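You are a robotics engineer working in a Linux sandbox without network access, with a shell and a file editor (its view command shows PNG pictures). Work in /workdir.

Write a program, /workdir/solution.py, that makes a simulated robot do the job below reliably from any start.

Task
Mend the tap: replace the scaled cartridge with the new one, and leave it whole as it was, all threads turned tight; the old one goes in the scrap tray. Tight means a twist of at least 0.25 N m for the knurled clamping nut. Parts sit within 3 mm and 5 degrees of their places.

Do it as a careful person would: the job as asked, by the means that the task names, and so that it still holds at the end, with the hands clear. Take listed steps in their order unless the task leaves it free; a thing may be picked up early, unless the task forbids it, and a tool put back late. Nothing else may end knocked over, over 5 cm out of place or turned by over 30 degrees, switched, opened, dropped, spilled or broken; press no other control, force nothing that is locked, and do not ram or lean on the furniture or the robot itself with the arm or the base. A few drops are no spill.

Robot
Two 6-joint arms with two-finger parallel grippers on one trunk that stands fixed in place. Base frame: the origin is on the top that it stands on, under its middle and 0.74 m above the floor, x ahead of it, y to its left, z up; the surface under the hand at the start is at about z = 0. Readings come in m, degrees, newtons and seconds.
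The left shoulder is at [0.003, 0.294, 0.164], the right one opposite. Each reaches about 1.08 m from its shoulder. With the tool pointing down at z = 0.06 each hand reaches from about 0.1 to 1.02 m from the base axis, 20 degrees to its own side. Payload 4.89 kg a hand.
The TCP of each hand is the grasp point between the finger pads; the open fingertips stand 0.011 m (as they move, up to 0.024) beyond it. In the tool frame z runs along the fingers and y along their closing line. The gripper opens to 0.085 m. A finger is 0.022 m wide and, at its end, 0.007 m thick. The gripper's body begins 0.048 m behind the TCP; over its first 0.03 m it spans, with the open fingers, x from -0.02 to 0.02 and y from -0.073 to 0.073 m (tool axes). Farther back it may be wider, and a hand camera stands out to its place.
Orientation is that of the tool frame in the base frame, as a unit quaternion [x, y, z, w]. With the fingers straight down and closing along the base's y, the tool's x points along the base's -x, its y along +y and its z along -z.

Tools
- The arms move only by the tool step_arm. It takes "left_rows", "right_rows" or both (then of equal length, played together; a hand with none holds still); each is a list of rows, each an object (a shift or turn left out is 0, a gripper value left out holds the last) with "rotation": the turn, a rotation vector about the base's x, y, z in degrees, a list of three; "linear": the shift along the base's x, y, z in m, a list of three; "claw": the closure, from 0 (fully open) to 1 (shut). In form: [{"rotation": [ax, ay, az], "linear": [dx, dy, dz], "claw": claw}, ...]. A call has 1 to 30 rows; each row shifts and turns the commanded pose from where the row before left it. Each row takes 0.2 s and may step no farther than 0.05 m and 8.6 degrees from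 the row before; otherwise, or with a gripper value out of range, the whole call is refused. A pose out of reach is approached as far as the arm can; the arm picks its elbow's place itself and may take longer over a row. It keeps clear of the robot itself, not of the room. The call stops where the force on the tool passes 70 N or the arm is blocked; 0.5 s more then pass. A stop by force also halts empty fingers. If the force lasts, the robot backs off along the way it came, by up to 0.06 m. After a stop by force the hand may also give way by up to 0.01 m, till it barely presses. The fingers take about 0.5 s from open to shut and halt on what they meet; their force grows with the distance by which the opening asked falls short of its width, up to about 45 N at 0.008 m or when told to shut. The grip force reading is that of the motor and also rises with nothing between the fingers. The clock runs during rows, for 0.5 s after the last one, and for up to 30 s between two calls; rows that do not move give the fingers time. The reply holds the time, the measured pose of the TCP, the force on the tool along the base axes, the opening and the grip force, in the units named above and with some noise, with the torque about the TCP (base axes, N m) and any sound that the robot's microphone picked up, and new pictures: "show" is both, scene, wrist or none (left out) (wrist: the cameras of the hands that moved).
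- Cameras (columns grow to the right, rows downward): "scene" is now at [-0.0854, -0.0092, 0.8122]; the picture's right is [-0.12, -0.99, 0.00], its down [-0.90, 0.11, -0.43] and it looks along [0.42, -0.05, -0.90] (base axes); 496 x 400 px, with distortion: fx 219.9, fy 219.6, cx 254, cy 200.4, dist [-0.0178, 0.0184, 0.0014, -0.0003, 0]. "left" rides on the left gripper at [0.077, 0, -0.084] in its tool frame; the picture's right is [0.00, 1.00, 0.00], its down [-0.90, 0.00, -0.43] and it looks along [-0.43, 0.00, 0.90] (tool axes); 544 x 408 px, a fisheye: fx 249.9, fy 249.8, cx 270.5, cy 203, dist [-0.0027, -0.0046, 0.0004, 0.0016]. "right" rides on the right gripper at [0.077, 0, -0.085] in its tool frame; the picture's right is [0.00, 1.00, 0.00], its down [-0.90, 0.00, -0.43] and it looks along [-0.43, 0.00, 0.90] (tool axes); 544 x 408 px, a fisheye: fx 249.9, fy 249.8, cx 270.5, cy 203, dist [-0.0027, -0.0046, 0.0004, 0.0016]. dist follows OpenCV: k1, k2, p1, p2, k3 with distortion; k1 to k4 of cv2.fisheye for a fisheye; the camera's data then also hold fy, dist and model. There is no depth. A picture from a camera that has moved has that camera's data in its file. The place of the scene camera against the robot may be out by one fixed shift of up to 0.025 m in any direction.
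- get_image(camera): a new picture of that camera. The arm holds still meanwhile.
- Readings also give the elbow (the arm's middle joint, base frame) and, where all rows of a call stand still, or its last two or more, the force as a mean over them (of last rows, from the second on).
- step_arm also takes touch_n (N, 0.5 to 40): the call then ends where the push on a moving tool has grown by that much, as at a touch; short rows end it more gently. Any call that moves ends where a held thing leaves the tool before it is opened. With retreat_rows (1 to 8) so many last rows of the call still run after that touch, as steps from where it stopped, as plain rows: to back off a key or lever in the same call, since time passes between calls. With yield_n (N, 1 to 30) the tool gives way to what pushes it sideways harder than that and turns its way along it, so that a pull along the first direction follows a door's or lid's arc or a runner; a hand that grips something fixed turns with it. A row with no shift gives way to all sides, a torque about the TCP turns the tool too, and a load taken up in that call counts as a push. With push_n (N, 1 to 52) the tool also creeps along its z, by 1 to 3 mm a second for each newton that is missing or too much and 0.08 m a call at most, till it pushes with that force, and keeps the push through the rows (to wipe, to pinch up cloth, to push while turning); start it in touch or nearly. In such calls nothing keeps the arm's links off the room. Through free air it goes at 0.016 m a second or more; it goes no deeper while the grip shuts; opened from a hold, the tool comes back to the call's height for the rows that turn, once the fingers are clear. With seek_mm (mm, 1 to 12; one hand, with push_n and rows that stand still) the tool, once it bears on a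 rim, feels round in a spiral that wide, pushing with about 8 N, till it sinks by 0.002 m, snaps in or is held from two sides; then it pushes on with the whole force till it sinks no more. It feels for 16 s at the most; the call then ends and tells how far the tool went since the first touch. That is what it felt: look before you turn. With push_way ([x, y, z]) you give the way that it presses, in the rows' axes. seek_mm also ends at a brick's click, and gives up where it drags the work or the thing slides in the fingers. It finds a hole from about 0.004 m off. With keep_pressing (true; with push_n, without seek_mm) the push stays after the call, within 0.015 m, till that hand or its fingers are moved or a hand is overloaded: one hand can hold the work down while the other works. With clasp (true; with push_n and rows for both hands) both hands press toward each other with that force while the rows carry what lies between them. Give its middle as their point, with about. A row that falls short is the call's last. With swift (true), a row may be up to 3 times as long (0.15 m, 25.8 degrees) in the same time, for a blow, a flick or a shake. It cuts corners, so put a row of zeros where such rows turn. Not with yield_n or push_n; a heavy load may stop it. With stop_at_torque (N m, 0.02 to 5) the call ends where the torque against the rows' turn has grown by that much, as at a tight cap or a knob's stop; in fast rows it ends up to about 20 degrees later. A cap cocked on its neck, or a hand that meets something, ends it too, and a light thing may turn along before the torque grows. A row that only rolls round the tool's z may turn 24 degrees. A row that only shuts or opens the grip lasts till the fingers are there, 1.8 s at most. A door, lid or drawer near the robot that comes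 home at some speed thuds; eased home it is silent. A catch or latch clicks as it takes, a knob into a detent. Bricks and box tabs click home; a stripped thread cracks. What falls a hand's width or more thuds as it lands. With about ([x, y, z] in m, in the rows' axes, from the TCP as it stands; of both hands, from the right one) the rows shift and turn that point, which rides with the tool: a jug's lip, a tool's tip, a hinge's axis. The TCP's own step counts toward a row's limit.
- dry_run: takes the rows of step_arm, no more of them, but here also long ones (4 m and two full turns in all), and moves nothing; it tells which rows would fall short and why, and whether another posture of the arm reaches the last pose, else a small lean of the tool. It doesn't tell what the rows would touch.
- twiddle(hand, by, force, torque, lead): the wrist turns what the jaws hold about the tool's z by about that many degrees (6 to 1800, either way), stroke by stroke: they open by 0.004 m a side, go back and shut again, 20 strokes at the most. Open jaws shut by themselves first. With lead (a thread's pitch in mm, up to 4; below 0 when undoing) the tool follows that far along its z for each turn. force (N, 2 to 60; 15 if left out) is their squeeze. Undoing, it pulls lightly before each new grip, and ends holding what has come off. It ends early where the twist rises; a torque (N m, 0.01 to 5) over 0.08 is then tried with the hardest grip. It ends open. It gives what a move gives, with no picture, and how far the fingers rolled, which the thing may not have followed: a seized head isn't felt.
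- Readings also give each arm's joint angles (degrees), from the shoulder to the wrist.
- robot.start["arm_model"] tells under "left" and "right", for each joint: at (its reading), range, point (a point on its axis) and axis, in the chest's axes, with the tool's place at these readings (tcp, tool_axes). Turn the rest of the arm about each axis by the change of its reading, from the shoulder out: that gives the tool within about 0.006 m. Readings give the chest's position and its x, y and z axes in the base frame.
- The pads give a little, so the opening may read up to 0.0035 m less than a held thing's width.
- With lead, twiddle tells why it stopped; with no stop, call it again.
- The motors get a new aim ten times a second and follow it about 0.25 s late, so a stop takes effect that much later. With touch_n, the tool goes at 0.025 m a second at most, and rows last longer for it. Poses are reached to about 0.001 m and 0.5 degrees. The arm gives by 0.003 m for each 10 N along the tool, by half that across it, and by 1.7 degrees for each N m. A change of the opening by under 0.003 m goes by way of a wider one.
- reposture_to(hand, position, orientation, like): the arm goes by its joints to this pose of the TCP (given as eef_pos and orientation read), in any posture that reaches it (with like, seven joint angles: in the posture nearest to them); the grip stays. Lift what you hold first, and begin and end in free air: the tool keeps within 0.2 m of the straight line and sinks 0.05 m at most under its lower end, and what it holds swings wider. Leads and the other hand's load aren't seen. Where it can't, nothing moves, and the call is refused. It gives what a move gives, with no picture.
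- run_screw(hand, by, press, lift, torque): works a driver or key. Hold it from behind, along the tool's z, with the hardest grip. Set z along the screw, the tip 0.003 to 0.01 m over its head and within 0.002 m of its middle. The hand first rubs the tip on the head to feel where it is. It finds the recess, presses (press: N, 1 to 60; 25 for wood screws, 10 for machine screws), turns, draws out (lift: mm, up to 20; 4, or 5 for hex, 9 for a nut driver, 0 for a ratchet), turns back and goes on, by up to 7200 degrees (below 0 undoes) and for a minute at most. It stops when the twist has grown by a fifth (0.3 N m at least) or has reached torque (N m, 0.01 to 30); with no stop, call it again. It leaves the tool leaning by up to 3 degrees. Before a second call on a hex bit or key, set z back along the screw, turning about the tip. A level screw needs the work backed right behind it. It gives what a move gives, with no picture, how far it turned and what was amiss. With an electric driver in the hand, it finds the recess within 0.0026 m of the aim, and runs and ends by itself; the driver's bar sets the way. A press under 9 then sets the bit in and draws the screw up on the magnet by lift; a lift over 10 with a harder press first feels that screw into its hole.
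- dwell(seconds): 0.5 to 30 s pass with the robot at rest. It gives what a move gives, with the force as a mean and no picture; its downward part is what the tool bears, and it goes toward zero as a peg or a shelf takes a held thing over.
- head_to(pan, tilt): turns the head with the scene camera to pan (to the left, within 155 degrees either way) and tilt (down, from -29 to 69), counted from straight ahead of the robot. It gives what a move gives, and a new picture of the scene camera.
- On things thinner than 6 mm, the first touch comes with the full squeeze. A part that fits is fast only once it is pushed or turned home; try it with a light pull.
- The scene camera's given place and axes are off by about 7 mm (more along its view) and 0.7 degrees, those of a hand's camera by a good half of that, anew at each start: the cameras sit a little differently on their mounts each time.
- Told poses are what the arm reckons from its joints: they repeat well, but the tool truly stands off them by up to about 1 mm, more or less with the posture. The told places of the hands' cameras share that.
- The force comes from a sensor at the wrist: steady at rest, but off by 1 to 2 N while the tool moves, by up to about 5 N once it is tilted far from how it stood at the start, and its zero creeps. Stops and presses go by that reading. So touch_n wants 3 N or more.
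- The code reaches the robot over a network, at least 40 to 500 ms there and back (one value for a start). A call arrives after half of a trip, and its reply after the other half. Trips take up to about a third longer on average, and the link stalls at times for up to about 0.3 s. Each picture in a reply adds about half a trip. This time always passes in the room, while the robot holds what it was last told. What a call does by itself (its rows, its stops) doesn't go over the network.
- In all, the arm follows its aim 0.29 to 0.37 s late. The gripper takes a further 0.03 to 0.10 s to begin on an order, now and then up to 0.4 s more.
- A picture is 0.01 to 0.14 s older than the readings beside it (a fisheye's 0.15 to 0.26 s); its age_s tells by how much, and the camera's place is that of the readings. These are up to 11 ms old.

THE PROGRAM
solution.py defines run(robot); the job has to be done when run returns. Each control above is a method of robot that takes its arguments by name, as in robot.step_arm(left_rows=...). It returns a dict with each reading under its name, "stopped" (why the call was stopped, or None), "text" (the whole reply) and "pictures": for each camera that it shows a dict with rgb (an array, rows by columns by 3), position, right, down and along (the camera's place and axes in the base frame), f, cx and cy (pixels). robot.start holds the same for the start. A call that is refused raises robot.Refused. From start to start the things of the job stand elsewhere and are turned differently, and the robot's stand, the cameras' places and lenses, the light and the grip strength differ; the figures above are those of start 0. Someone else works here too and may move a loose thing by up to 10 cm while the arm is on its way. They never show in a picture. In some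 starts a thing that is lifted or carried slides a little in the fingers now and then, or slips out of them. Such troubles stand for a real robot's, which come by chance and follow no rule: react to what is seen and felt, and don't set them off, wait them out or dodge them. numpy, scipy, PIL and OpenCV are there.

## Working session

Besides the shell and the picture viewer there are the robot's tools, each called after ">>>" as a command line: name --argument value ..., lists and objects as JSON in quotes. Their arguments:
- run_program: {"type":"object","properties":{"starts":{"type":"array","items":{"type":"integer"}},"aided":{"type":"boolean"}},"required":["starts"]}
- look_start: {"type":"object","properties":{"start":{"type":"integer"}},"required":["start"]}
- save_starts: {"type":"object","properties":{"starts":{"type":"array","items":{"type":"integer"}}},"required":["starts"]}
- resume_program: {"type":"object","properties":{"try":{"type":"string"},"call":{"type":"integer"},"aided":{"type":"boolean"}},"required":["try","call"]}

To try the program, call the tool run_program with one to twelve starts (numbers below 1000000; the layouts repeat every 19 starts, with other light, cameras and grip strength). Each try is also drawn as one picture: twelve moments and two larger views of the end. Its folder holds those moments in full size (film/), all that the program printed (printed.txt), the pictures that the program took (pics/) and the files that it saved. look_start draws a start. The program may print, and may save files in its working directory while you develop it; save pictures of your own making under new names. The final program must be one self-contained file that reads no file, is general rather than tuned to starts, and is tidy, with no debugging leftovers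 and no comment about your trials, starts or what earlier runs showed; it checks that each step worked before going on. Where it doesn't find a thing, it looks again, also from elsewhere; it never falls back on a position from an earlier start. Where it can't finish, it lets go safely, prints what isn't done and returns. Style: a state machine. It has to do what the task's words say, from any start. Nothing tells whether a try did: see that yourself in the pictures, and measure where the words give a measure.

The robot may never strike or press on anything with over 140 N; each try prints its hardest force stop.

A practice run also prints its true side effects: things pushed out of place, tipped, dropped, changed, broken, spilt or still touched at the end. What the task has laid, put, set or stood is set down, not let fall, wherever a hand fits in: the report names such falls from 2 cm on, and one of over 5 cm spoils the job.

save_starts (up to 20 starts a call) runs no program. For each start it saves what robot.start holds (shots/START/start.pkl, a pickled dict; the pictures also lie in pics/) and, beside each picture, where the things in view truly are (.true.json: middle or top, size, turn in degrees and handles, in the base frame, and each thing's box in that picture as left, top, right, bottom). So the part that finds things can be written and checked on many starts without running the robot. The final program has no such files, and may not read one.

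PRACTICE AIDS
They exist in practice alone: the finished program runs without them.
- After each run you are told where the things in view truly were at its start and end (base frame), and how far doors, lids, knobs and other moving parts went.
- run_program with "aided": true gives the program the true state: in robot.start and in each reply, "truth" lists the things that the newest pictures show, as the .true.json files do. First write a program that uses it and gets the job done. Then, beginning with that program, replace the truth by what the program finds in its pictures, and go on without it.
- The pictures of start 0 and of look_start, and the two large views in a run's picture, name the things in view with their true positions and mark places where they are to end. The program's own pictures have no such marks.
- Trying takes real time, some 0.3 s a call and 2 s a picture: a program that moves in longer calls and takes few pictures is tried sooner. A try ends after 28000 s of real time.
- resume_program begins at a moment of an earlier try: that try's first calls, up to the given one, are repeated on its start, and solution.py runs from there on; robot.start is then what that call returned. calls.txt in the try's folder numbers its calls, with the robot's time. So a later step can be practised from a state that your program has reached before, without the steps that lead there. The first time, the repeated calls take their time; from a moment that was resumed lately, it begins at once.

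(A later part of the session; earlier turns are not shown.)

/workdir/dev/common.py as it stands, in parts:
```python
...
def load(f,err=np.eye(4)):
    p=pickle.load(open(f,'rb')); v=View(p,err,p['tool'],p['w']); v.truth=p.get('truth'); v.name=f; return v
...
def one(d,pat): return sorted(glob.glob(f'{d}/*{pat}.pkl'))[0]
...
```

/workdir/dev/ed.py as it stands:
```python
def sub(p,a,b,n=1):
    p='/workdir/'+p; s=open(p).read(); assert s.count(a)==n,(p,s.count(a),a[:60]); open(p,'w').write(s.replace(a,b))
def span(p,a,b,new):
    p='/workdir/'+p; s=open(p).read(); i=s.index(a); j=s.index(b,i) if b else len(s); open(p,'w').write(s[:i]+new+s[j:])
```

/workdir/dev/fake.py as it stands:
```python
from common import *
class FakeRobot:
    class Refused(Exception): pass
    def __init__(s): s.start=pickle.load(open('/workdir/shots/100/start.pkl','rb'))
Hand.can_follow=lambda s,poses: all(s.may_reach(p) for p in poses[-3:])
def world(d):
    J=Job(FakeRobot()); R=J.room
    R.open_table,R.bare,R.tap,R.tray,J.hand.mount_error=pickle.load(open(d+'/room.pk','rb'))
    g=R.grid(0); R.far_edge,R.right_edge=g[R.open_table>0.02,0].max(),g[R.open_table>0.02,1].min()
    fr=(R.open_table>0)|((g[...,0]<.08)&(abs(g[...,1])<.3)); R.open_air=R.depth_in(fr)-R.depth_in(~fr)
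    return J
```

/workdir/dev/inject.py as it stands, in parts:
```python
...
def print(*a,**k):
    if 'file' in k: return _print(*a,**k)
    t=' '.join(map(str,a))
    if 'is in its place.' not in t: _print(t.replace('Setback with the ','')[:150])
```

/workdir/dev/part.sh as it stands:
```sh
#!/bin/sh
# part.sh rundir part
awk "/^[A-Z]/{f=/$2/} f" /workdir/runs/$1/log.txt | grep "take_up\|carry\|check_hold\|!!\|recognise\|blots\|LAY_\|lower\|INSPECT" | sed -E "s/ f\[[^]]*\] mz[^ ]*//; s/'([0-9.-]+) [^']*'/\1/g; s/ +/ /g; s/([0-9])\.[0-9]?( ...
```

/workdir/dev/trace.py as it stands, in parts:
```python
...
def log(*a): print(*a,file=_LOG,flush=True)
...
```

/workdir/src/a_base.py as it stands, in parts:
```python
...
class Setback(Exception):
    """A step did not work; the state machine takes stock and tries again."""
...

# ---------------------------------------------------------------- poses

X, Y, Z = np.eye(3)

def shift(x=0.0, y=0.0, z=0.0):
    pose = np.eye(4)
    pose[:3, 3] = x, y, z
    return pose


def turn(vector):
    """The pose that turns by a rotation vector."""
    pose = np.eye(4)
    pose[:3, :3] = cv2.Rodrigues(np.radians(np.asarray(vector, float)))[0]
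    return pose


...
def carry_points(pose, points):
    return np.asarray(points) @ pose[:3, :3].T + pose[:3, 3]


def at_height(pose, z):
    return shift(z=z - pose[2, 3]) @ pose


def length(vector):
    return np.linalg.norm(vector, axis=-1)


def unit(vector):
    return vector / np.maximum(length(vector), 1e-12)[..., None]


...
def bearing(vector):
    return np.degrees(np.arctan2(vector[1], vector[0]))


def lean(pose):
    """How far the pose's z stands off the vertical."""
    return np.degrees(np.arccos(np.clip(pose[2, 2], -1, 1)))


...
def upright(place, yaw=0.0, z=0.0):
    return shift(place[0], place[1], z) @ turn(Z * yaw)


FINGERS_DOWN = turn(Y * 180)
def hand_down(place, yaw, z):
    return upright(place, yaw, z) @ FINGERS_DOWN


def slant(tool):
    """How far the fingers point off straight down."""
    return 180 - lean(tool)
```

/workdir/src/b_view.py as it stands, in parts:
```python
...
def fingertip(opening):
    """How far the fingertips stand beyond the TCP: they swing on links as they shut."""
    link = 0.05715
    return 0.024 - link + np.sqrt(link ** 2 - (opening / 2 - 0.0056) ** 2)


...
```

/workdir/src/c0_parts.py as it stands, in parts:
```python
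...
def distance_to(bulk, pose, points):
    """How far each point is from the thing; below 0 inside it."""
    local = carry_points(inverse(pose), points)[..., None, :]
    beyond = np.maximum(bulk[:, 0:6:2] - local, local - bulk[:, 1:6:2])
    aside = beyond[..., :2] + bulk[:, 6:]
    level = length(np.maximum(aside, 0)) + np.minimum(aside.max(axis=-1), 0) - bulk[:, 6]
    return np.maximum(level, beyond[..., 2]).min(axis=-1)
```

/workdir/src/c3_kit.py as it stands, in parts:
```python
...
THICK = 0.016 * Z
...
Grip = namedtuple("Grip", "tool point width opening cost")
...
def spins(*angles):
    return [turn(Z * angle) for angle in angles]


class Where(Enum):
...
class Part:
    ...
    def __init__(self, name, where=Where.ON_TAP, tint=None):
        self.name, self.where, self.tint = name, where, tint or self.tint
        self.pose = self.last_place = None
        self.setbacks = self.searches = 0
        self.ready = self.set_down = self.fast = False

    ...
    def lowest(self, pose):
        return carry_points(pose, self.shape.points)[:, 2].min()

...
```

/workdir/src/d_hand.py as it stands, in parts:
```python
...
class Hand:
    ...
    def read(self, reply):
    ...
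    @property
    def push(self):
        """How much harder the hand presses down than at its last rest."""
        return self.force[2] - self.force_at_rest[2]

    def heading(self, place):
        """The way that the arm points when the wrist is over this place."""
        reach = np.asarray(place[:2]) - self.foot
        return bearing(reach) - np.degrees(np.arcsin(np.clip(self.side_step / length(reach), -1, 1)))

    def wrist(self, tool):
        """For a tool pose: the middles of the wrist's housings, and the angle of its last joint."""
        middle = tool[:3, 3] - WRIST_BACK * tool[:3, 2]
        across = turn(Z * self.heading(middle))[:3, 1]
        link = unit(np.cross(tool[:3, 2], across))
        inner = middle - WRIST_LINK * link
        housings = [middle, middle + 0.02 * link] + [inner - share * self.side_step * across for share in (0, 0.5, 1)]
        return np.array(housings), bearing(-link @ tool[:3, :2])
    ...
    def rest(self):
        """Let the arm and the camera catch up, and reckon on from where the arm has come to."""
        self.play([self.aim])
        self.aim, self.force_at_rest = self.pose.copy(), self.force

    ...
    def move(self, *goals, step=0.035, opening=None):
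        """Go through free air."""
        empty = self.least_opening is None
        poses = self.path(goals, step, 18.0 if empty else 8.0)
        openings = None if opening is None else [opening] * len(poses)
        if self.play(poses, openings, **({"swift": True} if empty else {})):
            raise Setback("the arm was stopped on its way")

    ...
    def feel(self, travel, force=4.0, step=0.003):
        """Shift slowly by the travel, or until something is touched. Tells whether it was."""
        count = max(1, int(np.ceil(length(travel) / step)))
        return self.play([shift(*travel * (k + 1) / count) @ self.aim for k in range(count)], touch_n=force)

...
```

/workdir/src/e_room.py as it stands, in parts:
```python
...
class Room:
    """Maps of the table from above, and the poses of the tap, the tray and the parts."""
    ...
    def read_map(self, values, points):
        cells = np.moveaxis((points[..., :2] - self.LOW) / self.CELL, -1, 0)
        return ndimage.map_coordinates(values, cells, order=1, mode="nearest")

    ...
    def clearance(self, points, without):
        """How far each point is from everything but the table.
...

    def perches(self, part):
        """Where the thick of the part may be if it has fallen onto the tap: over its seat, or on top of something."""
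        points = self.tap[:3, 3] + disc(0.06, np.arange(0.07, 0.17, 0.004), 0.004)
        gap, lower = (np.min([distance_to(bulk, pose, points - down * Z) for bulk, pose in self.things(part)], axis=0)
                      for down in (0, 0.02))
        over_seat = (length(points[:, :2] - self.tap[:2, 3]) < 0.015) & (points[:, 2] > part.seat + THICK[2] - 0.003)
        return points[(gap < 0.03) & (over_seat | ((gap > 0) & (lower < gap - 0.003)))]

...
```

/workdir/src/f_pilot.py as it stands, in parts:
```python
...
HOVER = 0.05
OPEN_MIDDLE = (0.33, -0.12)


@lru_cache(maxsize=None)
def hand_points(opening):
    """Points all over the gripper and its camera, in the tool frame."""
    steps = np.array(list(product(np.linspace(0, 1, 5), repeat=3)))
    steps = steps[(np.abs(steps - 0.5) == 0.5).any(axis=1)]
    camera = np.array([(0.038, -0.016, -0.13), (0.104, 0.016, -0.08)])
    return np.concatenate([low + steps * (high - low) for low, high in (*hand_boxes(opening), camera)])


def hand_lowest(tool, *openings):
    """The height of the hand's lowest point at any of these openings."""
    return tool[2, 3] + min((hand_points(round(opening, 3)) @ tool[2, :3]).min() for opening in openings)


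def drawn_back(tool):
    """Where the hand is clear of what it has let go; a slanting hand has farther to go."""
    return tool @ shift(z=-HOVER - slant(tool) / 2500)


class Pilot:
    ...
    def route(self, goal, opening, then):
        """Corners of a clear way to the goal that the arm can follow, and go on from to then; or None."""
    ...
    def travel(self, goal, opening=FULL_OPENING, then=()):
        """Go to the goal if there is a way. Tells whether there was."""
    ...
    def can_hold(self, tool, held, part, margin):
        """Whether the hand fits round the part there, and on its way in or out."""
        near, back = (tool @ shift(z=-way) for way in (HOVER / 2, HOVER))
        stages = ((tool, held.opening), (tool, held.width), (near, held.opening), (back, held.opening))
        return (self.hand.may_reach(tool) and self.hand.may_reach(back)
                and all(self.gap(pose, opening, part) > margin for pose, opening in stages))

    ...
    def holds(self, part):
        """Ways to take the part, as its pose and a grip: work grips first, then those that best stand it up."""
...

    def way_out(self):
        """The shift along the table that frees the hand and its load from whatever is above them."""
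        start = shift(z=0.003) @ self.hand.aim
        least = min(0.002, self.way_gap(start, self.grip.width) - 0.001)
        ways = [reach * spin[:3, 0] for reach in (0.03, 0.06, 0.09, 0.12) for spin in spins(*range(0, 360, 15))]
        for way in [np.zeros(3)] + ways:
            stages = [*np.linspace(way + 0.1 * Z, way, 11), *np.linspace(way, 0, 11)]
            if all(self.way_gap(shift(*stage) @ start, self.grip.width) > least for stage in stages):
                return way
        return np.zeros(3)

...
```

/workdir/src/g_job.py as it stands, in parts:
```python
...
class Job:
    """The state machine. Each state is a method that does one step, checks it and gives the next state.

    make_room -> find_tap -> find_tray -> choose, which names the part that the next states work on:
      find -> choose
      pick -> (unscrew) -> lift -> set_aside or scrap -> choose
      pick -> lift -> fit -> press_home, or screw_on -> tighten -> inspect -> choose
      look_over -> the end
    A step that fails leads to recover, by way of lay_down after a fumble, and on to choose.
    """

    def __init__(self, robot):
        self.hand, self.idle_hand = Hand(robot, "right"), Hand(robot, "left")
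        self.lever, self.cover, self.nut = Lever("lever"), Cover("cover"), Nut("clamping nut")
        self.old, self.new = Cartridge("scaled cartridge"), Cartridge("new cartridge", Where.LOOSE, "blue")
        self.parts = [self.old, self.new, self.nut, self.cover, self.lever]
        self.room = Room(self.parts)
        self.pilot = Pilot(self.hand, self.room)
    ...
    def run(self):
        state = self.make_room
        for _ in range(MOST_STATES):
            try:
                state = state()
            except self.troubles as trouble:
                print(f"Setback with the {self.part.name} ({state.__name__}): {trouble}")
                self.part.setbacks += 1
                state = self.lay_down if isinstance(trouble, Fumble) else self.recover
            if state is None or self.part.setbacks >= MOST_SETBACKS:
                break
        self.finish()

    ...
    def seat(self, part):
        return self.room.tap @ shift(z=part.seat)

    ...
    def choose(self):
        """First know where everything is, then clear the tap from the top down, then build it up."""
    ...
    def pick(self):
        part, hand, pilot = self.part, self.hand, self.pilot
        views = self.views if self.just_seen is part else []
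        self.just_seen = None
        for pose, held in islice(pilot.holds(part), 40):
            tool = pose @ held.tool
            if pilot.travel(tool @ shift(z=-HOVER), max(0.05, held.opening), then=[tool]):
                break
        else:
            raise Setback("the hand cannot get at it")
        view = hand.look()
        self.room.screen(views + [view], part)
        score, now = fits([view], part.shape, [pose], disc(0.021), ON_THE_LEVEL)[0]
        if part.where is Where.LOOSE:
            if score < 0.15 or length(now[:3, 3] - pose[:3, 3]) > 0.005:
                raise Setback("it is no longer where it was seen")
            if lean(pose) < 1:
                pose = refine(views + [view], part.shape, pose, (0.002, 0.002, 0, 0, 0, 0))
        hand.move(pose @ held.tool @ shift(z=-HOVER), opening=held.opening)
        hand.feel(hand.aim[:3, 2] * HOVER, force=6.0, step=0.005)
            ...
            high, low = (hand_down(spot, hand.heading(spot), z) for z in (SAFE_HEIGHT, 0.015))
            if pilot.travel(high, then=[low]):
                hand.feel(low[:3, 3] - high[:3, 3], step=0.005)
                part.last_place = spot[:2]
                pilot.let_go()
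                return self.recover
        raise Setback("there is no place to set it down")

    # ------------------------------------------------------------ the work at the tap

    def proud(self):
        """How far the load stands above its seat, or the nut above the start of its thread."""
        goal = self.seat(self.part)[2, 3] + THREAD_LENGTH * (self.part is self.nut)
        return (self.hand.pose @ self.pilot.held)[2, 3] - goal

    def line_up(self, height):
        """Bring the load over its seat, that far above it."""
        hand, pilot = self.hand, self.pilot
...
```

```bash
cd /workdir && awk '/^[A-Z]/{f=/cover/} f' runs/025_start2002/log.txt | sed -n '/^FIT/,$p' | cut -c1-190 | head -70; cat dev/brief.sh
```

```text
FIT cover t447.8 p[ 425.1 -205.5   46.7] r-132 s0 f[-0.3  0.5 -0.5] mz-0.02 w56.7  cpu20
    settle None t456.7 p[285.2 -99.2 173.6] r-5 s1 f[-0.1  0.2  0.1] mz0.0 w56.7 
    check_hold True pic64 [-0.3  0.  21.8] ['0.44 [285.6 -98.9 151.6] y30.4 l0.1', '0.36 [291.5 -95.3 150.1] y30.4 l17.0'] None
    feel True t461.9 p[285.1 -99.4 118.9] r-5 s0 f[ 0.   0.3 -0.1] mz-0.02 w56.7 stopped in row 16
    feel True t463.8 p[284.6 -99.7 110.7] r-5 s1 f[ 0.6  0.3 -0.3] mz0.02 w56.7 stopped in row 7 
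    feel True t465.0 p[284.6 -99.8 110.4] r-5 s0 f[ 0.3 -0.2  0.2] mz0.01 w56.7 stopped in row 3 
    seek None t477.2 p[ 284.7 -100.2  104.8] r-4 s0 f[-0.5  1.3  1.1] mz0.02 w56.7 the right tool went since the first touch: [0.0, 0.0, -0.0056] stopped in row 3 
    feel True t478.6 p[ 284.6 -100.1  104.7] r-4 s0 f[-0.9  1.   1.2] mz0.02 w56.7 stopped in row 4 
    feel True t480.0 p[ 284.6 -100.1  104.7] r-4 s0 f[-0.3  0.3  0.9] mz0.03 w56.7 stopped in row 4 
    lower None proud 2.7 at [-0.1 -0.2 82.9] y30.5 l0.4
PRESS_HOME cover t480.0 p[ 284.6 -100.1  104.7] r-4 s0 f[-0.3  0.3  0.9] mz0.03 w56.7 stopped in row 4  cpu21
    bear None t481.4 p[284.8 -99.7 103.5] r-4 s0 f[-3.1 -1.5 13.7] mz0.05 w56.7 
    bear None t482.7 p[284.9 -99.8 103.5] r-4 s0 f[-0.9 -0.1  3.8] mz0.02 w56.7 
    bear None t484.7 p[285.  -99.8 104.2] r-4 s0 f[-0.1  0.3 -0.2] mz0.02 w56.7 
    bear None t486.1 p[285.1 -99.6 103.4] r-4 s0 f[-1.  0.  4.] mz0.01 w56.7 
  !! Setback('it does not snap on') t486.1 p[285.1 -99.6 103.4] r-4 s0 f[-1.  0.  4.] mz0.01 w56.7 
RECOVER cover t486.1 p[285.1 -99.6 103.4] r-4 s0 f[-1.  0.  4.] mz0.01 w56.7  cpu21
LIFT cover t486.1 p[285.1 -99.6 103.4] r-4 s0 f[-1.  0.  4.] mz0.01 w56.7  cpu21
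    feel False t487.2 p[285.  -99.6 111.6] r-4 s0 f[ 0.5  0.7 -0.3] mz0.0 w56.7 
SET_ASIDE cover t489.4 p[285.  -99.8 174.3] r-4 s0 f[ 0.   0.4 -0.4] mz-0.02 w56.7  cpu21
    carry [ 340. -280.    0.] y0.0 l0.0 t493.5 p[ 339.9 -280.3   36.9] r-1 s0 f[ 0.2  0.3 -0.3] mz-0.02 w56.7 
    check_hold True pic65 [-0.3  0.  21.8] ['0.36 [ 339.8 -280.5   16.4] y0.0 l0.5', '0.37 [ 346.6 -280.4   11.9] y-0.0 l34.3'] None
    feel False t496.3 p[ 339.6 -280.5   26.7] r-1 s0 f[-0.2  0.5  0.1] mz0.01 w56.7 
    feel True t498.1 p[ 340.3 -280.3   21.7] r-1 s0 f[0.6 0.5 0. ] mz0.01 w56.7 stopped in row 6 
    let_go t498.1 p[ 340.3 -280.3   21.7] r-1 s0 f[0.6 0.5 0. ] mz0.01 w56.7 stopped in row 6 
FIND cover t501.4 p[ 340.  -280.2   72.1] r-1 s0 f[-0.2  1.  -0.2] mz-0.01 w72.9  cpu22
    blots [(340, -279), (485, 45), (55, -339), (90, -669), (370, 115)]
    recognise pics[66, 67, 68] [ 342. -280.    0.] y-4.4 l0.0 ['0.37 [ 346.6 -280.4   11.9] y-0.0 l34.3', '0.41 [ 342. -280.    0.] y-4.4 l0.0'] true None
PICK cover t511.0 p[ 387.6 -296.4  114.9] r163 s0 f[-0.6  0.3 -0.1] mz-0.01 w85.2  cpu23
    feel False t518.6 p[ 342.  -280.2   21.7] r160 s0 f[-0.1  0.5  0.3] mz0.02 w72.3 
    close_on True t520.6 p[ 342.  -280.2   21.7] r160 s0 f[-0.1  0.   0.8] mz0.02 w56.7 
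    take_up [ 0.2  0.  21.7] pt[ 0.   0.  13.5] w56+16 rel0
    note_hold pic70 0.42 [ 0.2 -0.1 -0.3] None
    seen pic70 ['0.40 [ 342.6 -280.     0. ] y151.4 l0.0']
LIFT cover t521.5 p[ 342.  -280.2   21.7] r160 s0 f[-0.1  0.   1.1] mz0.01 w56.7  cpu24
    feel False t523.1 p[ 341.8 -280.2   31.1] r160 s0 f[0.1 0.7 0.1] mz0.0 w56.7 
FIT cover t524.2 p[ 341.6 -280.1   46.5] r160 s0 f[ 0.   0.4 -0.3] mz-0.01 w56.7  cpu24
    settle None t530.9 p[284.6 -99.7 173.7] r-5 s0 f[-0.5  0.4 -0.1] mz-0.01 w56.7 
    check_hold True pic71 [ 0.2  0.  21.7] ['0.45 [284.6 -99.5 151.4] y30.4 l0.4', '0.45 [284.7 -99.5 151.4] y30.4 l0.6'] None
    feel True t536.9 p[ 284.8 -100.   101.6] r-5 s0 f[-0.3 -2.8 -1.1] mz0.03 w56.7 heard: snap stopped in row 20
    lower None proud -0.3 at [-0.1 -0.5 79.9] y30.2 l0.2
PRESS_HOME cover t536.9 p[ 284.8 -100.   101.6] r-5 s0 f[-0.3 -2.8 -1.1] mz0.03 w56.7 heard: snap stopped in row 20 cpu24
    bear None t538.3 p[ 284.9 -100.   101.6] r-5 s0 f[-2.3 -4.2  7.6] mz0.03 w56.7 
    bear None t539.6 p[284.9 -99.9 101.6] r-5 s0 f[-1.1 -3.   2.1] mz0.05 w56.7 
    bear None t541.0 p[284.9 -99.9 101.6] r-5 s0 f[-0.6 -1.8 -1.3] mz0.04 w56.7 
    bear None t542.3 p[284.9 -99.9 101.6] r-5 s0 f[-1.9 -4.4  5.4] mz0.04 w56.7 
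    bear None t543.7 p[284.9 -99.9 101.5] r-5 s0 f[-1.9 -3.3  3.9] mz0.05 w56.7 
    let_go t543.7 p[284.9 -99.9 101.5] r-5 s0 f[-1.9 -3.3  3.9] mz0.05 w56.7 
INSPECT cover t547.0 p[284.4 -99.2 150.7] r-5 s0 f[ 0.2  0.4 -0.1] mz-0.01 w72.9  cpu24
    seen pic74 ['0.46 [ 285.  -100.1   79.6] y0.6 l0.3']
#!/bin/sh
# brief.sh rundir from-pattern [n]
awk "/$2/{f=1} f" /workdir/runs/$1/log.txt | grep -v "^RECOVER\|note_hold\|seen pic\|close_on True\|feel False\|let_go\|bear \|twist \|settle\|nut_is\|^LIFT\|find_tray" | sed -E "s/ f\[[^]]*\] mz[^ ]*//; s/ cpu[0-9]+//; s/\['[^']*', '([0-9.-]+)[^']*'\]/\1/; s/ +/ /g; s/\.[0-9]([] ])/\1/g; s/^(FIND|PICK|FIT|SET_ASIDE|SCRAP) ([a-z]+).*/\1 \2/" | cut -c1-170 | head -${3:-60}
```

```bash
cd /workdir && python3 - <<'EOF'
exec(open('dev/ed.py').read())
sub('src/f_pilot.py','''    def way_out(self):''','''    def pushes(self, part):
        """Ways to push the part into the open with the shut fingers, as the hand's first pose and its shift."""
        middle, points = carry_points(part.pose, THICK), carry_points(part.pose, part.shape.points[::5])
        low, ways = points[:, 2].min(), []
        for reach, spin in product((0.025, 0.045, 0.07), spins(*range(0, 360, 15))):
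            way = spin[:3, 0]
            gaps = [self.room.clearance(points + far * way + 0.003 * Z, part) for far in np.linspace(0, reach, 6)]
            on_table = self.room.read_map(self.room.open_table, points + reach * way).min() > 0.01
            if on_table and np.min(gaps) > min(0, gaps[0].min()) - 0.001:
                ways.append((gaps[-1].min() + gaps[-1].mean(), reach, spin))
        for _, reach, spin in sorted(ways, key=lambda one: -one[0]):
            way = spin[:3, 0]
            for pitch, aside in product((0, 20, -20, 40, -40, 58, -58), (0, 180, 30, -30, 150, -150, 60, -60, 90, -90)):
                tool = spin @ turn(Z * aside) @ turn(Y * pitch) @ FINGERS_DOWN @ shift(z=-fingertip(0))
                tool = shift(*middle[:2], low + 0.003 - hand_lowest(tool, 0)) @ tool
                sweep = np.concatenate([carry_points(tool @ shift(z=-up), hand_points(0)) for up in (0, 0.015, 0.03)])
                back = next((back for back in np.arange(0.025, 0.055, 0.005)
                             if distance_to(part.bulk, part.pose, sweep - back * way).min() > 0.003), None)
                if back and all(self.can_hold(shift(*(far - back) * way) @ tool, SHUT, part, 0.002)
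                                for far in (reach + 0.005, 0, reach / 2)):
                    yield shift(*-back * way) @ tool, (reach + 0.005) * way

    def way_out(self):''')
sub('src/f_pilot.py','''OPEN_MIDDLE = (0.33, -0.12)
''','''OPEN_MIDDLE = (0.33, -0.12)
SHUT = Grip(np.eye(4), np.zeros(3), 0.0, 0.0, 0.0)
''')
EOF
cd dev && (timeout 570 python3 t22.py 2 260 > o0.txt 2>&1 & timeout 570 python3 t22.py 3 260 > o1.txt 2>&1; wait); tail -qn1 o0.txt o1.txt
cat > t34.py <<'EOF'
from fake import *
cases=[c for s in (1,2,3) for c in pickle.load(open(f'syn{s}.pkl','rb')) if c[3] in('nohold','noroute')]
cases+=[('/workdir/runs/025_start2001',0,upright(p,y),'') for p,y in (((.053,-.08),77),((.086,-.042),108),((.09,-.035),114))]
for d,k,pose,_ in cases[int(sys.argv[1])::2]:
    J=world(d); R=J.room; P=J.pilot; order=[J.lever,J.cover,J.nut,J.old,J.new]; part=order[k]
    for q in order[k+1:4]: q.pose=J.seat(q)
    part.pose=pose; part.where=Where.LOOSE; t=time.time(); s=f'{part.name[:5]} l{lean(pose):.0f} {(pose[:2,3]*1000).round()} rel{((pose[:2,3]-R.tap[:2,3])*1000).round()}'
    for n in range(4):
        J.hand.aim=hand_down((.3,-.1),0,.25); J.hand.pose=J.hand.aim.copy()
        if any(P.route(p@h.tool@shift(z=-HOVER),max(0.05,h.opening),[p@h.tool]) for p,h in islice(P.holds(part),40)): s+=' HOLD'; break
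        for tool,way in islice(P.pushes(part),20):
            if P.route(tool@shift(z=-HOVER),0,[tool]): s+=f' push{(way[:2]*1000).round()} s{slant(tool):.0f}'; part.pose=shift(*way-unit(way)*.005)@part.pose; break
        else: s+=' NOPUSH'; break
    print(s,f'{time.time()-t:.0f}s',flush=True)
EOF
```

```text
Counter({'ok': 238, 'nohold': 15, 'noplace': 7})
Counter({'ok': 239, 'noplace': 11, 'nohold': 9, 'lifthit': 1})
```

```bash
cd /workdir/dev && (timeout 570 python3 t34.py 0 > o0.txt 2>&1 & timeout 570 python3 t34.py 1 > o1.txt 2>&1; wait); sort o0.txt o1.txt
```

```text
clamp l0 [ 365. -133.] rel[ 81. -34.] push[29. -8.] s58 HOLD 10s
clamp l0 [316. -32.] rel[81. 18.] push[ 13. -48.] s58 push[13. 48.] s40 HOLD 28s
clamp l0 [366.   2.] rel[81.  2.] push[ 0. 30.] s40 push[ -0. -50.] s20 push[13. 48.] s58 push[ 13. -48.] s40 54s
clamp l180 [ 365. -125.] rel[ 80. -25.] push[30.  0.] s58 HOLD 12s
clamp l180 [ 366. -130.] rel[ 80. -30.] push[ 72. -19.] s58 HOLD 7s
clamp l180 [377. -63.] rel[92. 36.] push[65. 38.] s58 HOLD 6s
clamp l180 [436. -89.] rel[151.  11.] push[-15. -26.] s40 HOLD 15s
cover l0 [ 369. -121.] rel[ 84. -21.] push[13. 48.] s40 push[ 38. -65.] s58 HOLD 20s
cover l0 [ 370. -128.] rel[ 85. -27.] push[30.  0.] s58 HOLD 11s
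cover l0 [328.  -6.] rel[93. -6.] push[ 0. 50.] s58 push[72. 19.] s58 HOLD 18s
cover l0 [369.  12.] rel[85. 12.] push[  8. -29.] s20 push[13. 48.] s58 HOLD 22s
cover l180 [ 320. -131.] rel[ 85. -30.] push[13. 48.] s40 push[ 0. 30.] s58 HOLD 41s
cover l180 [ 369. -115.] rel[ 84. -15.] push[13. 48.] s58 HOLD 22s
cover l180 [320. -40.] rel[85.  9.] push[  8. -29.] s40 push[13. 48.] s58 HOLD 42s
cover l180 [369.  19.] rel[84. 19.] push[  8. -29.] s20 push[ 8. 29.] s40 HOLD 44s
cover l180 [369. -16.] rel[ 84. -15.] push[13. 48.] s58 HOLD 24s
cover l180 [369. -79.] rel[84. 22.] push[ 13. -48.] s40 HOLD 24s
lever l0 [  3. -81.] rel[-232.  -81.] push[ 43. -25.] s20 HOLD 13s
lever l0 [ 363. -138.] rel[ 78. -38.] push[15. 26.] s58 push[ 8. 29.] s20 push[ -0. -50.] s58 HOLD 34s
lever l0 [ 53. -80.] rel[-232.   20.] push[65. 38.] s20 HOLD 9s
lever l0 [ 59. -47.] rel[-226.   53.] push[-19. -72.] s40 HOLD 8s
lever l0 [ 86. -42.] rel[-199.   58.] push[72. 19.] s20 HOLD 4s
lever l0 [ 90. -35.] rel[-195.   65.] push[65. 38.] s20 HOLD 4s
lever l0 [314. -41.] rel[79.  9.] push[ -0. -30.] s40 HOLD 19s
lever l0 [403. -13.] rel[119. -12.] push[65. 38.] s58 HOLD 12s
lever l174 [361.  61.] rel[76. 61.] NOPUSH 17s
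lever l174 [365. -94.] rel[80.  7.] push[ -0. -30.] s40 push[30.  0.] s58 HOLD 33s
new c l0 [ 415. -127.] rel[131. -27.] push[ 48. -13.] s40 HOLD 12s
new c l0 [ 66. -19.] rel[-219.   81.] push[ 19. -72.] s58 HOLD 5s
new c l90 [413. -90.] rel[129.  10.] push[25. 43.] s58 push[72. 19.] s58 HOLD 15s
new c l90 [468.  -7.] rel[184.  93.] push[-19.  72.] s58 HOLD 10s
new c l90 [94. 42.] rel[-190.  142.] push[ 72. -19.] s58 HOLD 5s
scale l90 [345. -67.] rel[61. 32.] push[75.  0.] s58 HOLD 14s
scale l90 [360. -57.] rel[76. 43.] push[75.  0.] s58 HOLD 3s
scale l90 [406. -39.] rel[121.  61.] push[-26.  15.] s58 HOLD 13s
scale l90 [92.  3.] rel[-192.    4.] push[38. 65.] s40 HOLD 20s
```

```bash
cd /workdir && grep -c "def pushes" src/f_pilot.py; grep -n "Cornered\|def push" src/*.py; python3 - <<'EOF'
exec(open('dev/ed.py').read())
sub('src/a_base.py','''

# ---------------------------------------------------------------- poses''','''

class Cornered(Setback):
    """The part lies where the open hand does not fit round it."""


# ---------------------------------------------------------------- poses''')
span('src/f_pilot.py','    def pushes(self, part):','    def way_out(self):','''    def pushes(self, part):
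        """Ways to push the part into the open with the shut fingers, as the hand's first pose and its shift."""
        place, low = carry_points(part.pose, THICK)[:2], part.lowest(part.pose) + 0.003
        for way, pitch, aside in product(self.room.slides(part), (0, 20, -20, 40, -40, 58, -58),
                                         (0, 180, 30, -30, 150, -150, 60, -60, 90, -90)):
            tool = turn(Z * (bearing(way) + aside)) @ turn(Y * pitch) @ FINGERS_DOWN @ shift(z=-fingertip(0))
            tool = shift(*place, low - hand_lowest(tool, 0)) @ tool
            way_in = np.concatenate([carry_points(tool @ shift(z=-up), hand_points(0)) for up in (0, 0.015, 0.03)])
            for back in np.outer(np.arange(0.025, 0.055, 0.005), -unit(way)):
                if distance_to(part.bulk, part.pose, way_in + back).min() > 0.003:
                    if all(self.can_hold(shift(*back + share * way) @ tool, SHUT, part, 0.002) for share in (1, 0, 0.5)):
                        yield shift(*back) @ tool, way
                    break

''')
sub('src/e_room.py','''    def perches(self, part):''','''    def slides(self, part):
        """Shifts by which the part can slide, those that lead best into the open and not back again first."""
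        points, slides = carry_points(part.pose, part.shape.points[::5]) + 0.003 * Z, []
        for reach, spin in product((0.03, 0.05, 0.075), spins(*range(0, 360, 15))):
            way = reach * spin[:3, 0]
            gaps = [self.clearance(points + share * way, part) for share in np.linspace(0, 1, 6)]
            borne = points[:, 2].min() < BOARD_TOP + 0.008 and self.read_map(self.open_table, points + way).min() > 0.01
            if borne and np.min(gaps) > min(0, gaps[0].min()) - 0.001:
                slides.append((gaps[-1].min() + gaps[-1].mean() + min(0, unit(way) @ part.last_push), way))
        return [way for _, way in sorted(slides, key=lambda one: -one[0])]

    def perches(self, part):''')
sub('src/c3_kit.py','''        self.setbacks = self.searches = 0
''','''        self.last_push = np.zeros(3)
        self.setbacks = self.searches = 0
''')
sub('src/g_job.py','''                state = self.lay_down if isinstance(trouble, Fumble) else self.recover
''','''                state = {Fumble: self.lay_down, Cornered: self.push}.get(type(trouble), self.recover)
''')
sub('src/g_job.py','''    A step that fails leads to recover, by way of lay_down after a fumble, and on to choose.
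''','''    A step that fails leads to recover, by way of lay_down or push where those help, and on to choose.
''')
sub('src/g_job.py','''        else:
            raise Setback("the hand cannot get at it")
''','''        else:
            raise Cornered("the hand cannot get at it")
''')
sub('src/g_job.py','''    # ------------------------------------------------------------ the work at the tap
''','''    def push(self):
        """Ease a cornered part out along the table with the shut fingers."""
        part, hand, pilot = self.part, self.hand, self.pilot
        for tool, way in islice(pilot.pushes(part), 20):
            if pilot.travel(tool @ shift(z=-HOVER), SHUT.opening, then=[tool, shift(*way) @ tool]):
                hand.rest()
                if not hand.feel(tool[:3, 3] - hand.aim[:3, 3], force=6.0, step=0.005):
                    hand.feel(way, force=8.0, step=0.005)
                    part.last_place, part.last_push = part.last_place + way[:2], way
                part.pose = None
                hand.move(drawn_back(hand.aim), step=0.012)
                return self.recover
        raise Setback("it cannot be pushed into the open")

    # ------------------------------------------------------------ the work at the tap
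''')
EOF
cd dev && (timeout 570 python3 t34.py 0 > o0.txt 2>&1 & timeout 570 python3 t34.py 1 > o1.txt 2>&1; wait); sort o0.txt o1.txt | cut -c1-150
```

```text
1
src/d_hand.py:44:    def push(self):
src/f_pilot.py:140:    def pushes(self, part):
clamp l0 [ 365. -133.] rel[ 81. -34.] push[29. -8.] s58 HOLD 7s
clamp l0 [316. -32.] rel[81. 18.] push[ 13. -48.] s58 push[13. 48.] s40 HOLD 20s
clamp l0 [366.   2.] rel[81.  2.] push[ 0. 30.] s40 push[ -0. -50.] s20 push[ 8. 29.] s58 push[  8. -29.] s40 45s
clamp l180 [ 365. -125.] rel[ 80. -25.] push[30.  0.] s58 HOLD 9s
clamp l180 [ 366. -130.] rel[ 80. -30.] push[ 72. -19.] s58 HOLD 6s
clamp l180 [377. -63.] rel[92. 36.] push[65. 37.] s58 HOLD 5s
clamp l180 [436. -89.] rel[151.  11.] push[-15. -26.] s40 HOLD 12s
cover l0 [ 369. -121.] rel[ 84. -21.] push[13. 48.] s40 push[ 38. -65.] s58 HOLD 15s
cover l0 [ 370. -128.] rel[ 85. -27.] push[13. 48.] s40 push[ 0. 30.] s58 HOLD 17s
cover l0 [328.  -6.] rel[93. -6.] push[ 0. 50.] s58 push[72. 19.] s58 HOLD 13s
cover l0 [369.  12.] rel[85. 12.] push[  8. -29.] s20 push[13. 48.] s58 HOLD 15s
cover l180 [ 320. -131.] rel[ 85. -30.] push[13. 48.] s40 push[ 0. 30.] s58 HOLD 30s
cover l180 [ 369. -115.] rel[ 84. -15.] push[13. 48.] s58 HOLD 16s
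cover l180 [320. -40.] rel[85.  9.] push[  8. -29.] s40 push[13. 48.] s58 HOLD 30s
cover l180 [369.  19.] rel[84. 19.] push[  8. -29.] s20 push[ 8. 29.] s40 HOLD 33s
cover l180 [369. -16.] rel[ 84. -15.] push[13. 48.] s58 HOLD 17s
cover l180 [369. -79.] rel[84. 22.] push[ 13. -48.] s40 HOLD 16s
lever l0 [  3. -81.] rel[-232.  -81.] push[ 43. -25.] s20 HOLD 8s
lever l0 [ 363. -138.] rel[ 78. -38.] push[15. 26.] s58 push[ 8. 29.] s20 push[ -0. -50.] s58 HOLD 26s
lever l0 [ 53. -80.] rel[-232.   20.] push[65. 37.] s20 HOLD 8s
lever l0 [ 59. -47.] rel[-226.   53.] push[-19. -72.] s40 HOLD 5s
lever l0 [ 86. -42.] rel[-199.   58.] push[65. 37.] s20 HOLD 3s
lever l0 [ 90. -35.] rel[-195.   65.] push[65. 37.] s20 HOLD 3s
lever l0 [314. -41.] rel[79.  9.] push[ -0. -30.] s40 HOLD 14s
lever l0 [403. -13.] rel[119. -12.] push[65. 37.] s58 HOLD 6s
lever l174 [361.  61.] rel[76. 61.] NOPUSH 14s
lever l174 [365. -94.] rel[80.  7.] push[ -0. -30.] s40 push[21. 21.] s58 HOLD 26s
new c l0 [ 415. -127.] rel[131. -27.] push[ 48. -13.] s40 HOLD 10s
new c l0 [ 66. -19.] rel[-219.   81.] push[ 19. -72.] s58 HOLD 4s
new c l90 [413. -90.] rel[129.  10.] push[25. 43.] s58 push[72. 19.] s58 HOLD 12s
new c l90 [468.  -7.] rel[184.  93.] push[-19.  72.] s58 HOLD 8s
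new c l90 [94. 42.] rel[-190.  142.] push[ 72. -19.] s58 HOLD 4s
scale l90 [345. -67.] rel[61. 32.] push[75.  0.] s58 HOLD 10s
scale l90 [360. -57.] rel[76. 43.] push[75.  0.] s58 HOLD 2s
scale l90 [406. -39.] rel[121.  61.] push[-26.  15.] s58 HOLD 9s
scale l90 [92.  3.] rel[-192.    4.] push[38. 65.] s40 HOLD 13s
```

```bash
cd /workdir && python3 - <<'EOF'
exec(open('dev/ed.py').read())
sub('src/c3_kit.py','''        self.last_push = np.zeros(3)
''','')
sub('src/e_room.py',' + min(0, unit(way) @ part.last_push), way))',', way))')
sub('src/e_room.py','those that lead best into the open and not back again first','those that lead farthest into the open first')
sub('src/g_job.py','part.last_place, part.last_push = part.last_place + way[:2], way','part.last_place = part.last_place + way[:2]')
sub('src/f_pilot.py','''                    if all(self.can_hold(shift(*back + share * way) @ tool, SHUT, part, 0.002) for share in (1, 0, 0.5)):
''','''                    stages = (shift(*back + share * way) @ tool for share in (1, 0, 0.5))
                    if all(self.can_hold(stage, SHUT, part, 0.002) for stage in stages):
''')
EOF
cat > dev/corner.py <<'EOF'


# test harness: once for each part, stand it near a corner and shove it in there, so that the program has to push it out
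_CORN={}
_fs=Room.free_spots
def _plan(room,part):
    t=room.tap[:3,3]; k=int(abs(_JOB[0].hand.mount_error[0,3])*1e9)
    if part.name=='lever': return np.array([.15,-.09,0]),np.array([.08,-.04,0])
    return t+(.088,-.085,0),t+(.085,[-.03,-.02,-.012][k%3],0)
def _spots(s,part,space,foot):
    k=int(abs(_JOB[0].hand.mount_error[1,3])*1e9)
    if part.name in _CORN or part.name not in ('lever',['cover','clamping nut'][k%2]): return _fs(s,part,space,foot)
    a,b=_plan(s,part); return [a+unit(a-b)*x for x in (0,.02,.04)]+_fs(s,part,space,foot)
Room.free_spots=_spots
_find=Job.find
def _f(self):
    r=_find(self); part,hand,P=self.part,self.hand,self.pilot
    if part.name in _CORN or 'cartridge' in part.name: return r
    _CORN[part.name]=1
    for _ in range(2):
        way=(_plan(self.room,part)[1]-carry_points(part.pose,THICK))*(1,1,0)
        if not .012<length(way)<.13: break
        self.room.slides=lambda p:[way+unit(way)*x for x in (.005,-.005,-.015)]
        try: self.push()
        except Setback: pass
        del self.room.slides
        hand.move(at_height(hand.aim,.22)); r=_find(self); log('  CORNERED rel',((part.pose[:2,3]-self.room.tap[:2,3])*1000).round())
    return r
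_f.__name__='find'; Job.find=_f
_print=print
def print(*a,**k):
    if 'file' in k: return _print(*a,**k)
    t=' '.join(map(str,a))
    if 'is in its place.' not in t: _print(t.replace('Setback with the ','')[:150])
EOF
awk 'length>120{print FILENAME": "FNR}' src/*.py; dev/build.sh dev/trace.py dev/corner.py
```

```text
ok 1.2
```

>>> run_program --starts '[1,3,4,7,9,11,12,15]' --aided true

```text
start 1: the program ran to its end; ended at 669 s after 502 calls; force stops 0; side effects: none; picture: runs/026_start1/film.png
truly, at the start (base frame, m): new cartridge middle [0.38, -0.181, 0.035], turned -72.0 degrees; chrome tap cover middle [0.285, -0.1, 0.094], turned -90.0 degrees; spare tap lever middle [0.322, -0.1, 0.13], turned -90.0 degrees; scrap tray top [0.31, 0.197, 0.004], turned -97.0 degrees; tap leaflet middle [0.597, 0.043, 0.133], turned -106.0 degrees; scrap tray middle [0.31, 0.197, 0.014], turned -97.0 degrees
truly, at the end (base frame, m): new cartridge middle [0.285, -0.1, 0.093], turned 90.0 degrees; chrome tap cover middle [0.285, -0.1, 0.094], turned 5.0 degrees; spare tap lever middle [0.322, -0.1, 0.13], turned -90.0 degrees; scaled cartridge middle [0.31, 0.194, 0.039], turned -30.0 degrees; scrap tray top [0.311, 0.197, 0.004], turned -97.0 degrees; scrap tray middle [0.311, 0.197, 0.014], turned -97.0 degrees
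The tap is mended.

start 3: the program ran to its end; ended at 553 s after 429 calls; force stops 0; side effects: none; picture: runs/026_start3/film.png
truly, at the start (base frame, m): new cartridge middle [0.137, -0.031, 0.035], turned 113.0 degrees; chrome tap cover middle [0.285, -0.1, 0.094], turned -90.0 degrees; spare tap lever middle [0.322, -0.1, 0.13], turned -90.0 degrees; scrap tray top [0.36, 0.187, 0.004], turned -124.0 degrees; tap leaflet middle [0.634, 0.043, 0.133], turned -93.0 degrees; scrap tray middle [0.36, 0.187, 0.014], turned -124.0 degrees
truly, at the end (base frame, m): new cartridge middle [0.285, -0.1, 0.093], turned 90.0 degrees; chrome tap cover middle [0.285, -0.1, 0.094], turned -14.0 degrees; spare tap lever middle [0.322, -0.1, 0.13], turned -90.0 degrees; scaled cartridge middle [0.355, 0.179, 0.039], turned -30.0 degrees; scrap tray top [0.36, 0.187, 0.004], turned -124.0 degrees; scrap tray middle [0.36, 0.187, 0.014], turned -124.0 degrees; tap leaflet middle [0.634, 0.043, 0.133], turned -93.0 degrees
The tap is mended.

start 4: the program ran to its end; ended at 919 s after 638 calls; force stops 0; side effects: none; picture: runs/026_start4/film.png
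truly, at the start (base frame, m): new cartridge middle [0.381, 0.04, 0.035], turned 148.0 degrees; chrome tap cover middle [0.285, -0.1, 0.094], turned -90.0 degrees; spare tap lever middle [0.322, -0.1, 0.13], turned -90.0 degrees; scrap tray top [0.214, 0.181, 0.004], turned -106.0 degrees; tap leaflet middle [0.619, 0.149, 0.133], turned -82.0 degrees
truly, at the end (base frame, m): new cartridge middle [0.285, -0.1, 0.093], turned -90.0 degrees; chrome tap cover middle [0.285, -0.1, 0.094], turned 157.0 degrees; spare tap lever middle [0.322, -0.1, 0.13], turned -90.0 degrees; scaled cartridge middle [0.216, 0.175, 0.039], turned -30.0 degrees; scrap tray top [0.214, 0.181, 0.004], turned -106.0 degrees; scrap tray middle [0.214, 0.181, 0.014], turned -106.0 degrees
cover (pick): the hand cannot get at it
lever (inspect): it does not sit fast
The tap is mended.

start 7: the program ran to its end; ended at 785 s after 611 calls; force stops 0; side effects: none; picture: runs/026_start7/film.png
truly, at the start (base frame, m): new cartridge middle [0.25, 0.028, 0.035], turned 131.0 degrees; chrome tap cover middle [0.285, -0.1, 0.094], turned -90.0 degrees; spare tap lever middle [0.322, -0.1, 0.13], turned -90.0 degrees; scrap tray top [0.381, 0.222, 0.004], turned -86.0 degrees; tap leaflet middle [0.626, 0.247, 0.133], turned -108.0 degrees; scrap tray middle [0.381, 0.222, 0.014], turned -86.0 degrees
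truly, at the end (base frame, m): new cartridge middle [0.285, -0.1, 0.093], turned -91.0 degrees; chrome tap cover middle [0.285, -0.1, 0.094], turned 55.0 degrees; spare tap lever middle [0.322, -0.1, 0.13], turned -90.0 degrees; scaled cartridge middle [0.381, 0.216, 0.039], turned -30.0 degrees; scrap tray top [0.381, 0.222, 0.004], turned -86.0 degrees; scrap tray middle [0.381, 0.222, 0.014], turned -86.0 degrees; tap leaflet middle [0.626, 0.247, 0.133], turned -108.0 degrees
cover (pick): the hand cannot get at it
The tap is mended.

start 9: the program ran to its end; ended at 986 s after 626 calls; force stops 0; side effects: none; picture: runs/026_start9/film.png
truly, at the start (base frame, m): new cartridge middle [0.209, 0.061, 0.035], turned 177.0 degrees; chrome tap cover middle [0.285, -0.1, 0.094], turned -90.0 degrees; spare tap lever middle [0.322, -0.1, 0.13], turned -90.0 degrees; scrap tray top [0.369, 0.223, 0.004], turned -96.0 degrees; tap leaflet middle [0.591, 0.129, 0.133], turned -90.0 degrees; scrap tray middle [0.369, 0.223, 0.014], turned -96.0 degrees
truly, at the end (base frame, m): new cartridge middle [0.285, -0.1, 0.093], turned -90.0 degrees; chrome tap cover middle [0.285, -0.1, 0.094], turned 146.0 degrees; spare tap lever middle [0.322, -0.1, 0.13], turned -90.0 degrees; scaled cartridge middle [0.369, 0.215, 0.039], turned -30.0 degrees; scrap tray top [0.369, 0.223, 0.004], turned -96.0 degrees; scrap tray middle [0.369, 0.223, 0.014], turned -96.0 degrees; tap leaflet middle [0.591, 0.129, 0.133], turned -90.0 degrees
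clamping nut (pick): it is no longer where it was seen
cover (pick): the hand cannot get at it
cover (pick): the hand cannot get at it
cover (pick): the hand cannot get at it
lever (fit): it has shifted in the fingers
The tap is mended.

start 11: the program ran to its end; ended at 648 s after 518 calls; force stops 0; side effects: none; picture: runs/026_start11/film.png
truly, at the start (base frame, m): new cartridge middle [0.132, -0.138, 0.035], turned 141.0 degrees; chrome tap cover middle [0.235, -0.05, 0.094], turned -90.0 degrees; spare tap lever middle [0.272, -0.05, 0.13], turned -90.0 degrees; scrap tray top [0.336, 0.143, 0.004], turned -128.0 degrees; tap leaflet middle [0.563, 0.07, 0.133], turned -82.0 degrees; scrap tray middle [0.336, 0.143, 0.014], turned -128.0 degrees
truly, at the end (base frame, m): new cartridge middle [0.235, -0.05, 0.093], turned -90.0 degrees; chrome tap cover middle [0.235, -0.05, 0.094], turned 3.0 degrees; spare tap lever middle [0.272, -0.05, 0.13], turned -90.0 degrees; scaled cartridge middle [0.335, 0.136, 0.039], turned -75.0 degrees; scrap tray top [0.336, 0.143, 0.004], turned -128.0 degrees; scrap tray middle [0.336, 0.143, 0.014], turned -128.0 degrees; tap leaflet middle [0.563, 0.07, 0.133], turned -82.0 degrees
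scaled cartridge (lift): it has left the fingers
clamping nut (fit): it has shifted in the fingers
The tap is mended.

start 12: the program ran to its end; ended at 733 s after 585 calls; force stops 0; side effects: none; picture: runs/026_start12/film.png
truly, at the start (base frame, m): new cartridge middle [0.11, 0.095, 0.035], turned 78.0 degrees; chrome tap cover middle [0.285, -0.05, 0.094], turned -90.0 degrees; spare tap lever middle [0.322, -0.05, 0.13], turned -90.0 degrees; scrap tray top [0.289, 0.192, 0.004], turned -116.0 degrees; tap leaflet middle [0.654, 0.12, 0.133], turned -99.0 degrees
truly, at the end (base frame, m): new cartridge middle [0.285, -0.05, 0.093], turned 90.0 degrees; chrome tap cover middle [0.285, -0.05, 0.094], turned -83.0 degrees; spare tap lever middle [0.322, -0.05, 0.13], turned -90.0 degrees; scaled cartridge middle [0.29, 0.185, 0.039], turned -30.0 degrees; scrap tray top [0.289, 0.192, 0.004], turned -116.0 degrees; scrap tray middle [0.289, 0.192, 0.014], turned -116.0 degrees
cover (pick): the hand cannot get at it
The tap is mended.

start 15: the program ran to its end; ended at 777 s after 505 calls; force stops 0; side effects: none; picture: runs/026_start15/film.png
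truly, at the start (base frame, m): new cartridge middle [0.166, -0.019, 0.035], turned -126.0 degrees; chrome tap cover middle [0.285, -0.1, 0.094], turned -90.0 degrees; spare tap lever middle [0.322, -0.1, 0.13], turned -90.0 degrees; scrap tray top [0.381, 0.086, 0.004], turned 140.0 degrees; tap leaflet middle [0.638, 0.145, 0.133], turned -102.0 degrees; scrap tray middle [0.381, 0.086, 0.014], turned 140.0 degrees
truly, at the end (base frame, m): new cartridge middle [0.285, -0.1, 0.093], turned 90.0 degrees; knurled clamping nut middle [0.37, -0.139, 0.009], turned -64.0 degrees; chrome tap cover middle [0.368, -0.086, 0.014], turned -159.0 degrees; spare tap lever middle [0.166, -0.139, 0.02], turned -179.0 degrees; scaled cartridge middle [0.38, 0.082, 0.039], turned -120.0 degrees; scrap tray top [0.381, 0.086, 0.004], turned 140.0 degrees; scrap tray middle [0.381, 0.086, 0.014], turned 140.0 degrees; tap leaflet middle [0.638, 0.145, 0.133], turned -102.0 degrees
clamping nut (find): it was not found
clamping nut (find): it was not found
clamping nut (find): it was not found
Not done: the clamping nut could not be found; the cover is not in its place; the lever is not in its place.
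```

```bash
cd /workdir; grep -H CORNERED runs/026_*/log.txt | cut -c10-; dev/part.sh 026_start15 clamping 200 | head -40; dev/part.sh 026_start15 cover 200 | head; ls runs/026_start15 | grep -c pkl
```

```text
start1/log.txt:  CORNERED rel [-186.   75.]
start1/log.txt:  CORNERED rel [-193.   65.]
start12/log.txt:  CORNERED rel [-182.   25.]
start12/log.txt:  CORNERED rel [-194.   14.]
start12/log.txt:  CORNERED rel [ 94. -25.]
start15/log.txt:  CORNERED rel [-119.   -2.]
start15/log.txt:  CORNERED rel [-119.   -2.]
start15/log.txt:  CORNERED rel [101. -26.]
start15/log.txt:  CORNERED rel [ 83. -28.]
start4/log.txt:  CORNERED rel [-184.   76.]
start4/log.txt:  CORNERED rel [-151.   -9.]
start4/log.txt:  CORNERED rel [ 85. -30.]
start7/log.txt:  CORNERED rel [-185.   74.]
start7/log.txt:  CORNERED rel [-192.   66.]
start7/log.txt:  CORNERED rel [101. -24.]
start7/log.txt:  CORNERED rel [ 84. -30.]
start9/log.txt:  CORNERED rel [-186.   76.]
start9/log.txt:  CORNERED rel [-186.   76.]
start9/log.txt:  CORNERED rel [ 89. -26.]
 take_up [-0 0 22] pt[ 0 0 13] w49+16 rel0
 take_up [ 0 0 23] pt[ 0 0 13] w49+16 rel0
 take_up [ 0 0 23] pt[ 0 0 13] w49+16 rel0
 take_up [ 0 0 23] pt[ 0 0 13] w49+16 rel0
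 take_up [ 0 0 24 ] pt[ 0 0 13] w49+16 rel0
 carry [ 374 -226 0 ] y105 l0 t366 p[ 374 -225 40] r94 s0 w49 
 check_hold True pic42 [ 0 -0 23] [0.59, 0.58] true [-0 -0 14] tilt 1
 blots [(375, -219), (740, -429), (745, -504), (150, -374), (-4, -129)]
 recognise pics[43, 44, 45] [ 374 -226 0 ] y-8 l0 [0.58, 0.56] true ([0.375, -0.225, 0.009], -70.0, 0)
 blots []
 blots [(365, -74), (345, -134)]
 recognise pics[51, 52, 53] None [0.25, 0.18] true ([0.37, -0.139, 0.009], -64.0, 0)
 recognise pics[54, 55, 56] None [0.42, 0.41] true ([0.37, -0.139, 0.009], -64.0, 0)
 !! Setback('it was not found') t465 p[415 -73 115] r153 s0 w85 
 blots []
 blots [(385, 500), (345, 500), (280, 500), (425, 500), (480, 505)]
 recognise pics[62, 63, 64] None [0.26, 0.19] true ([0.37, -0.139, 0.009], -64.0, 0)
 recognise pics[65, 66] None [0.16, 0.37] true ([0.37, -0.139, 0.009], -64.0, 0)
 recognise pics[67, 68] None [0.45, 0.40] true ([0.37, -0.139, 0.009], -64.0, 0)
 recognise pics[69, 70, 71] None [0.19, 0.21] true ([0.37, -0.139, 0.009], -64.0, 0)
 recognise pics[72, 73] None [0.20, 0.19] true ([0.37, -0.139, 0.009], -64.0, 0)
 !! Setback('it was not found') t567 p[627 -9 325] r-87 s0 w85 
 blots []
 blots [(365, -74), (345, -134)]
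 recognise pics[79, 80, 81] None [0.27, 0.28] true ([0.37, -0.139, 0.009], -64.0, 0)
 recognise pics[82, 83, 84] None [0.39, 0.41] true ([0.37, -0.139, 0.009], -64.0, 0)
 !! Setback('it was not found') t630 p[365 -74 124] r110 s0 w85 
 take_up [-0 0 22] pt[ 0 0 13] w56+16 rel0
 carry [ 445 -235 0] y105 l0 t192 p[ 445 -235 36] r98 s0 w56 
 check_hold True pic30 [-0 0 22] [0.45, 0.34] true [-0 -0 7] tilt 0
 blots [(445, -234), (750, -304), (325, -29), (680, -84), (750, -429)]
 recognise pics[31, 32, 33] [ 444 -236 0 ] y8 l0 [0.34, 0.44] true ([0.445, -0.235, 0.014], -149.0, 0)
 blots [(290, -184), (385, -129), (295, -24), (515, -39), (755, -304)]
 recognise pics[34, 35, 36] [ 385 -127 0 ] y11 l0 [0.44, 0.49] true ([0.386, -0.125, 0.014], -163.0, 0)
 blots [(370, -134), (290, -179), (515, -39), (290, -24), (110, -329)]
 recognise pics[37, 38, 39] [ 367 -129 0 ] y8 l0 [0.49, 0.48] true ([0.368, -0.128, 0.014], -165.0, 0)
103
```

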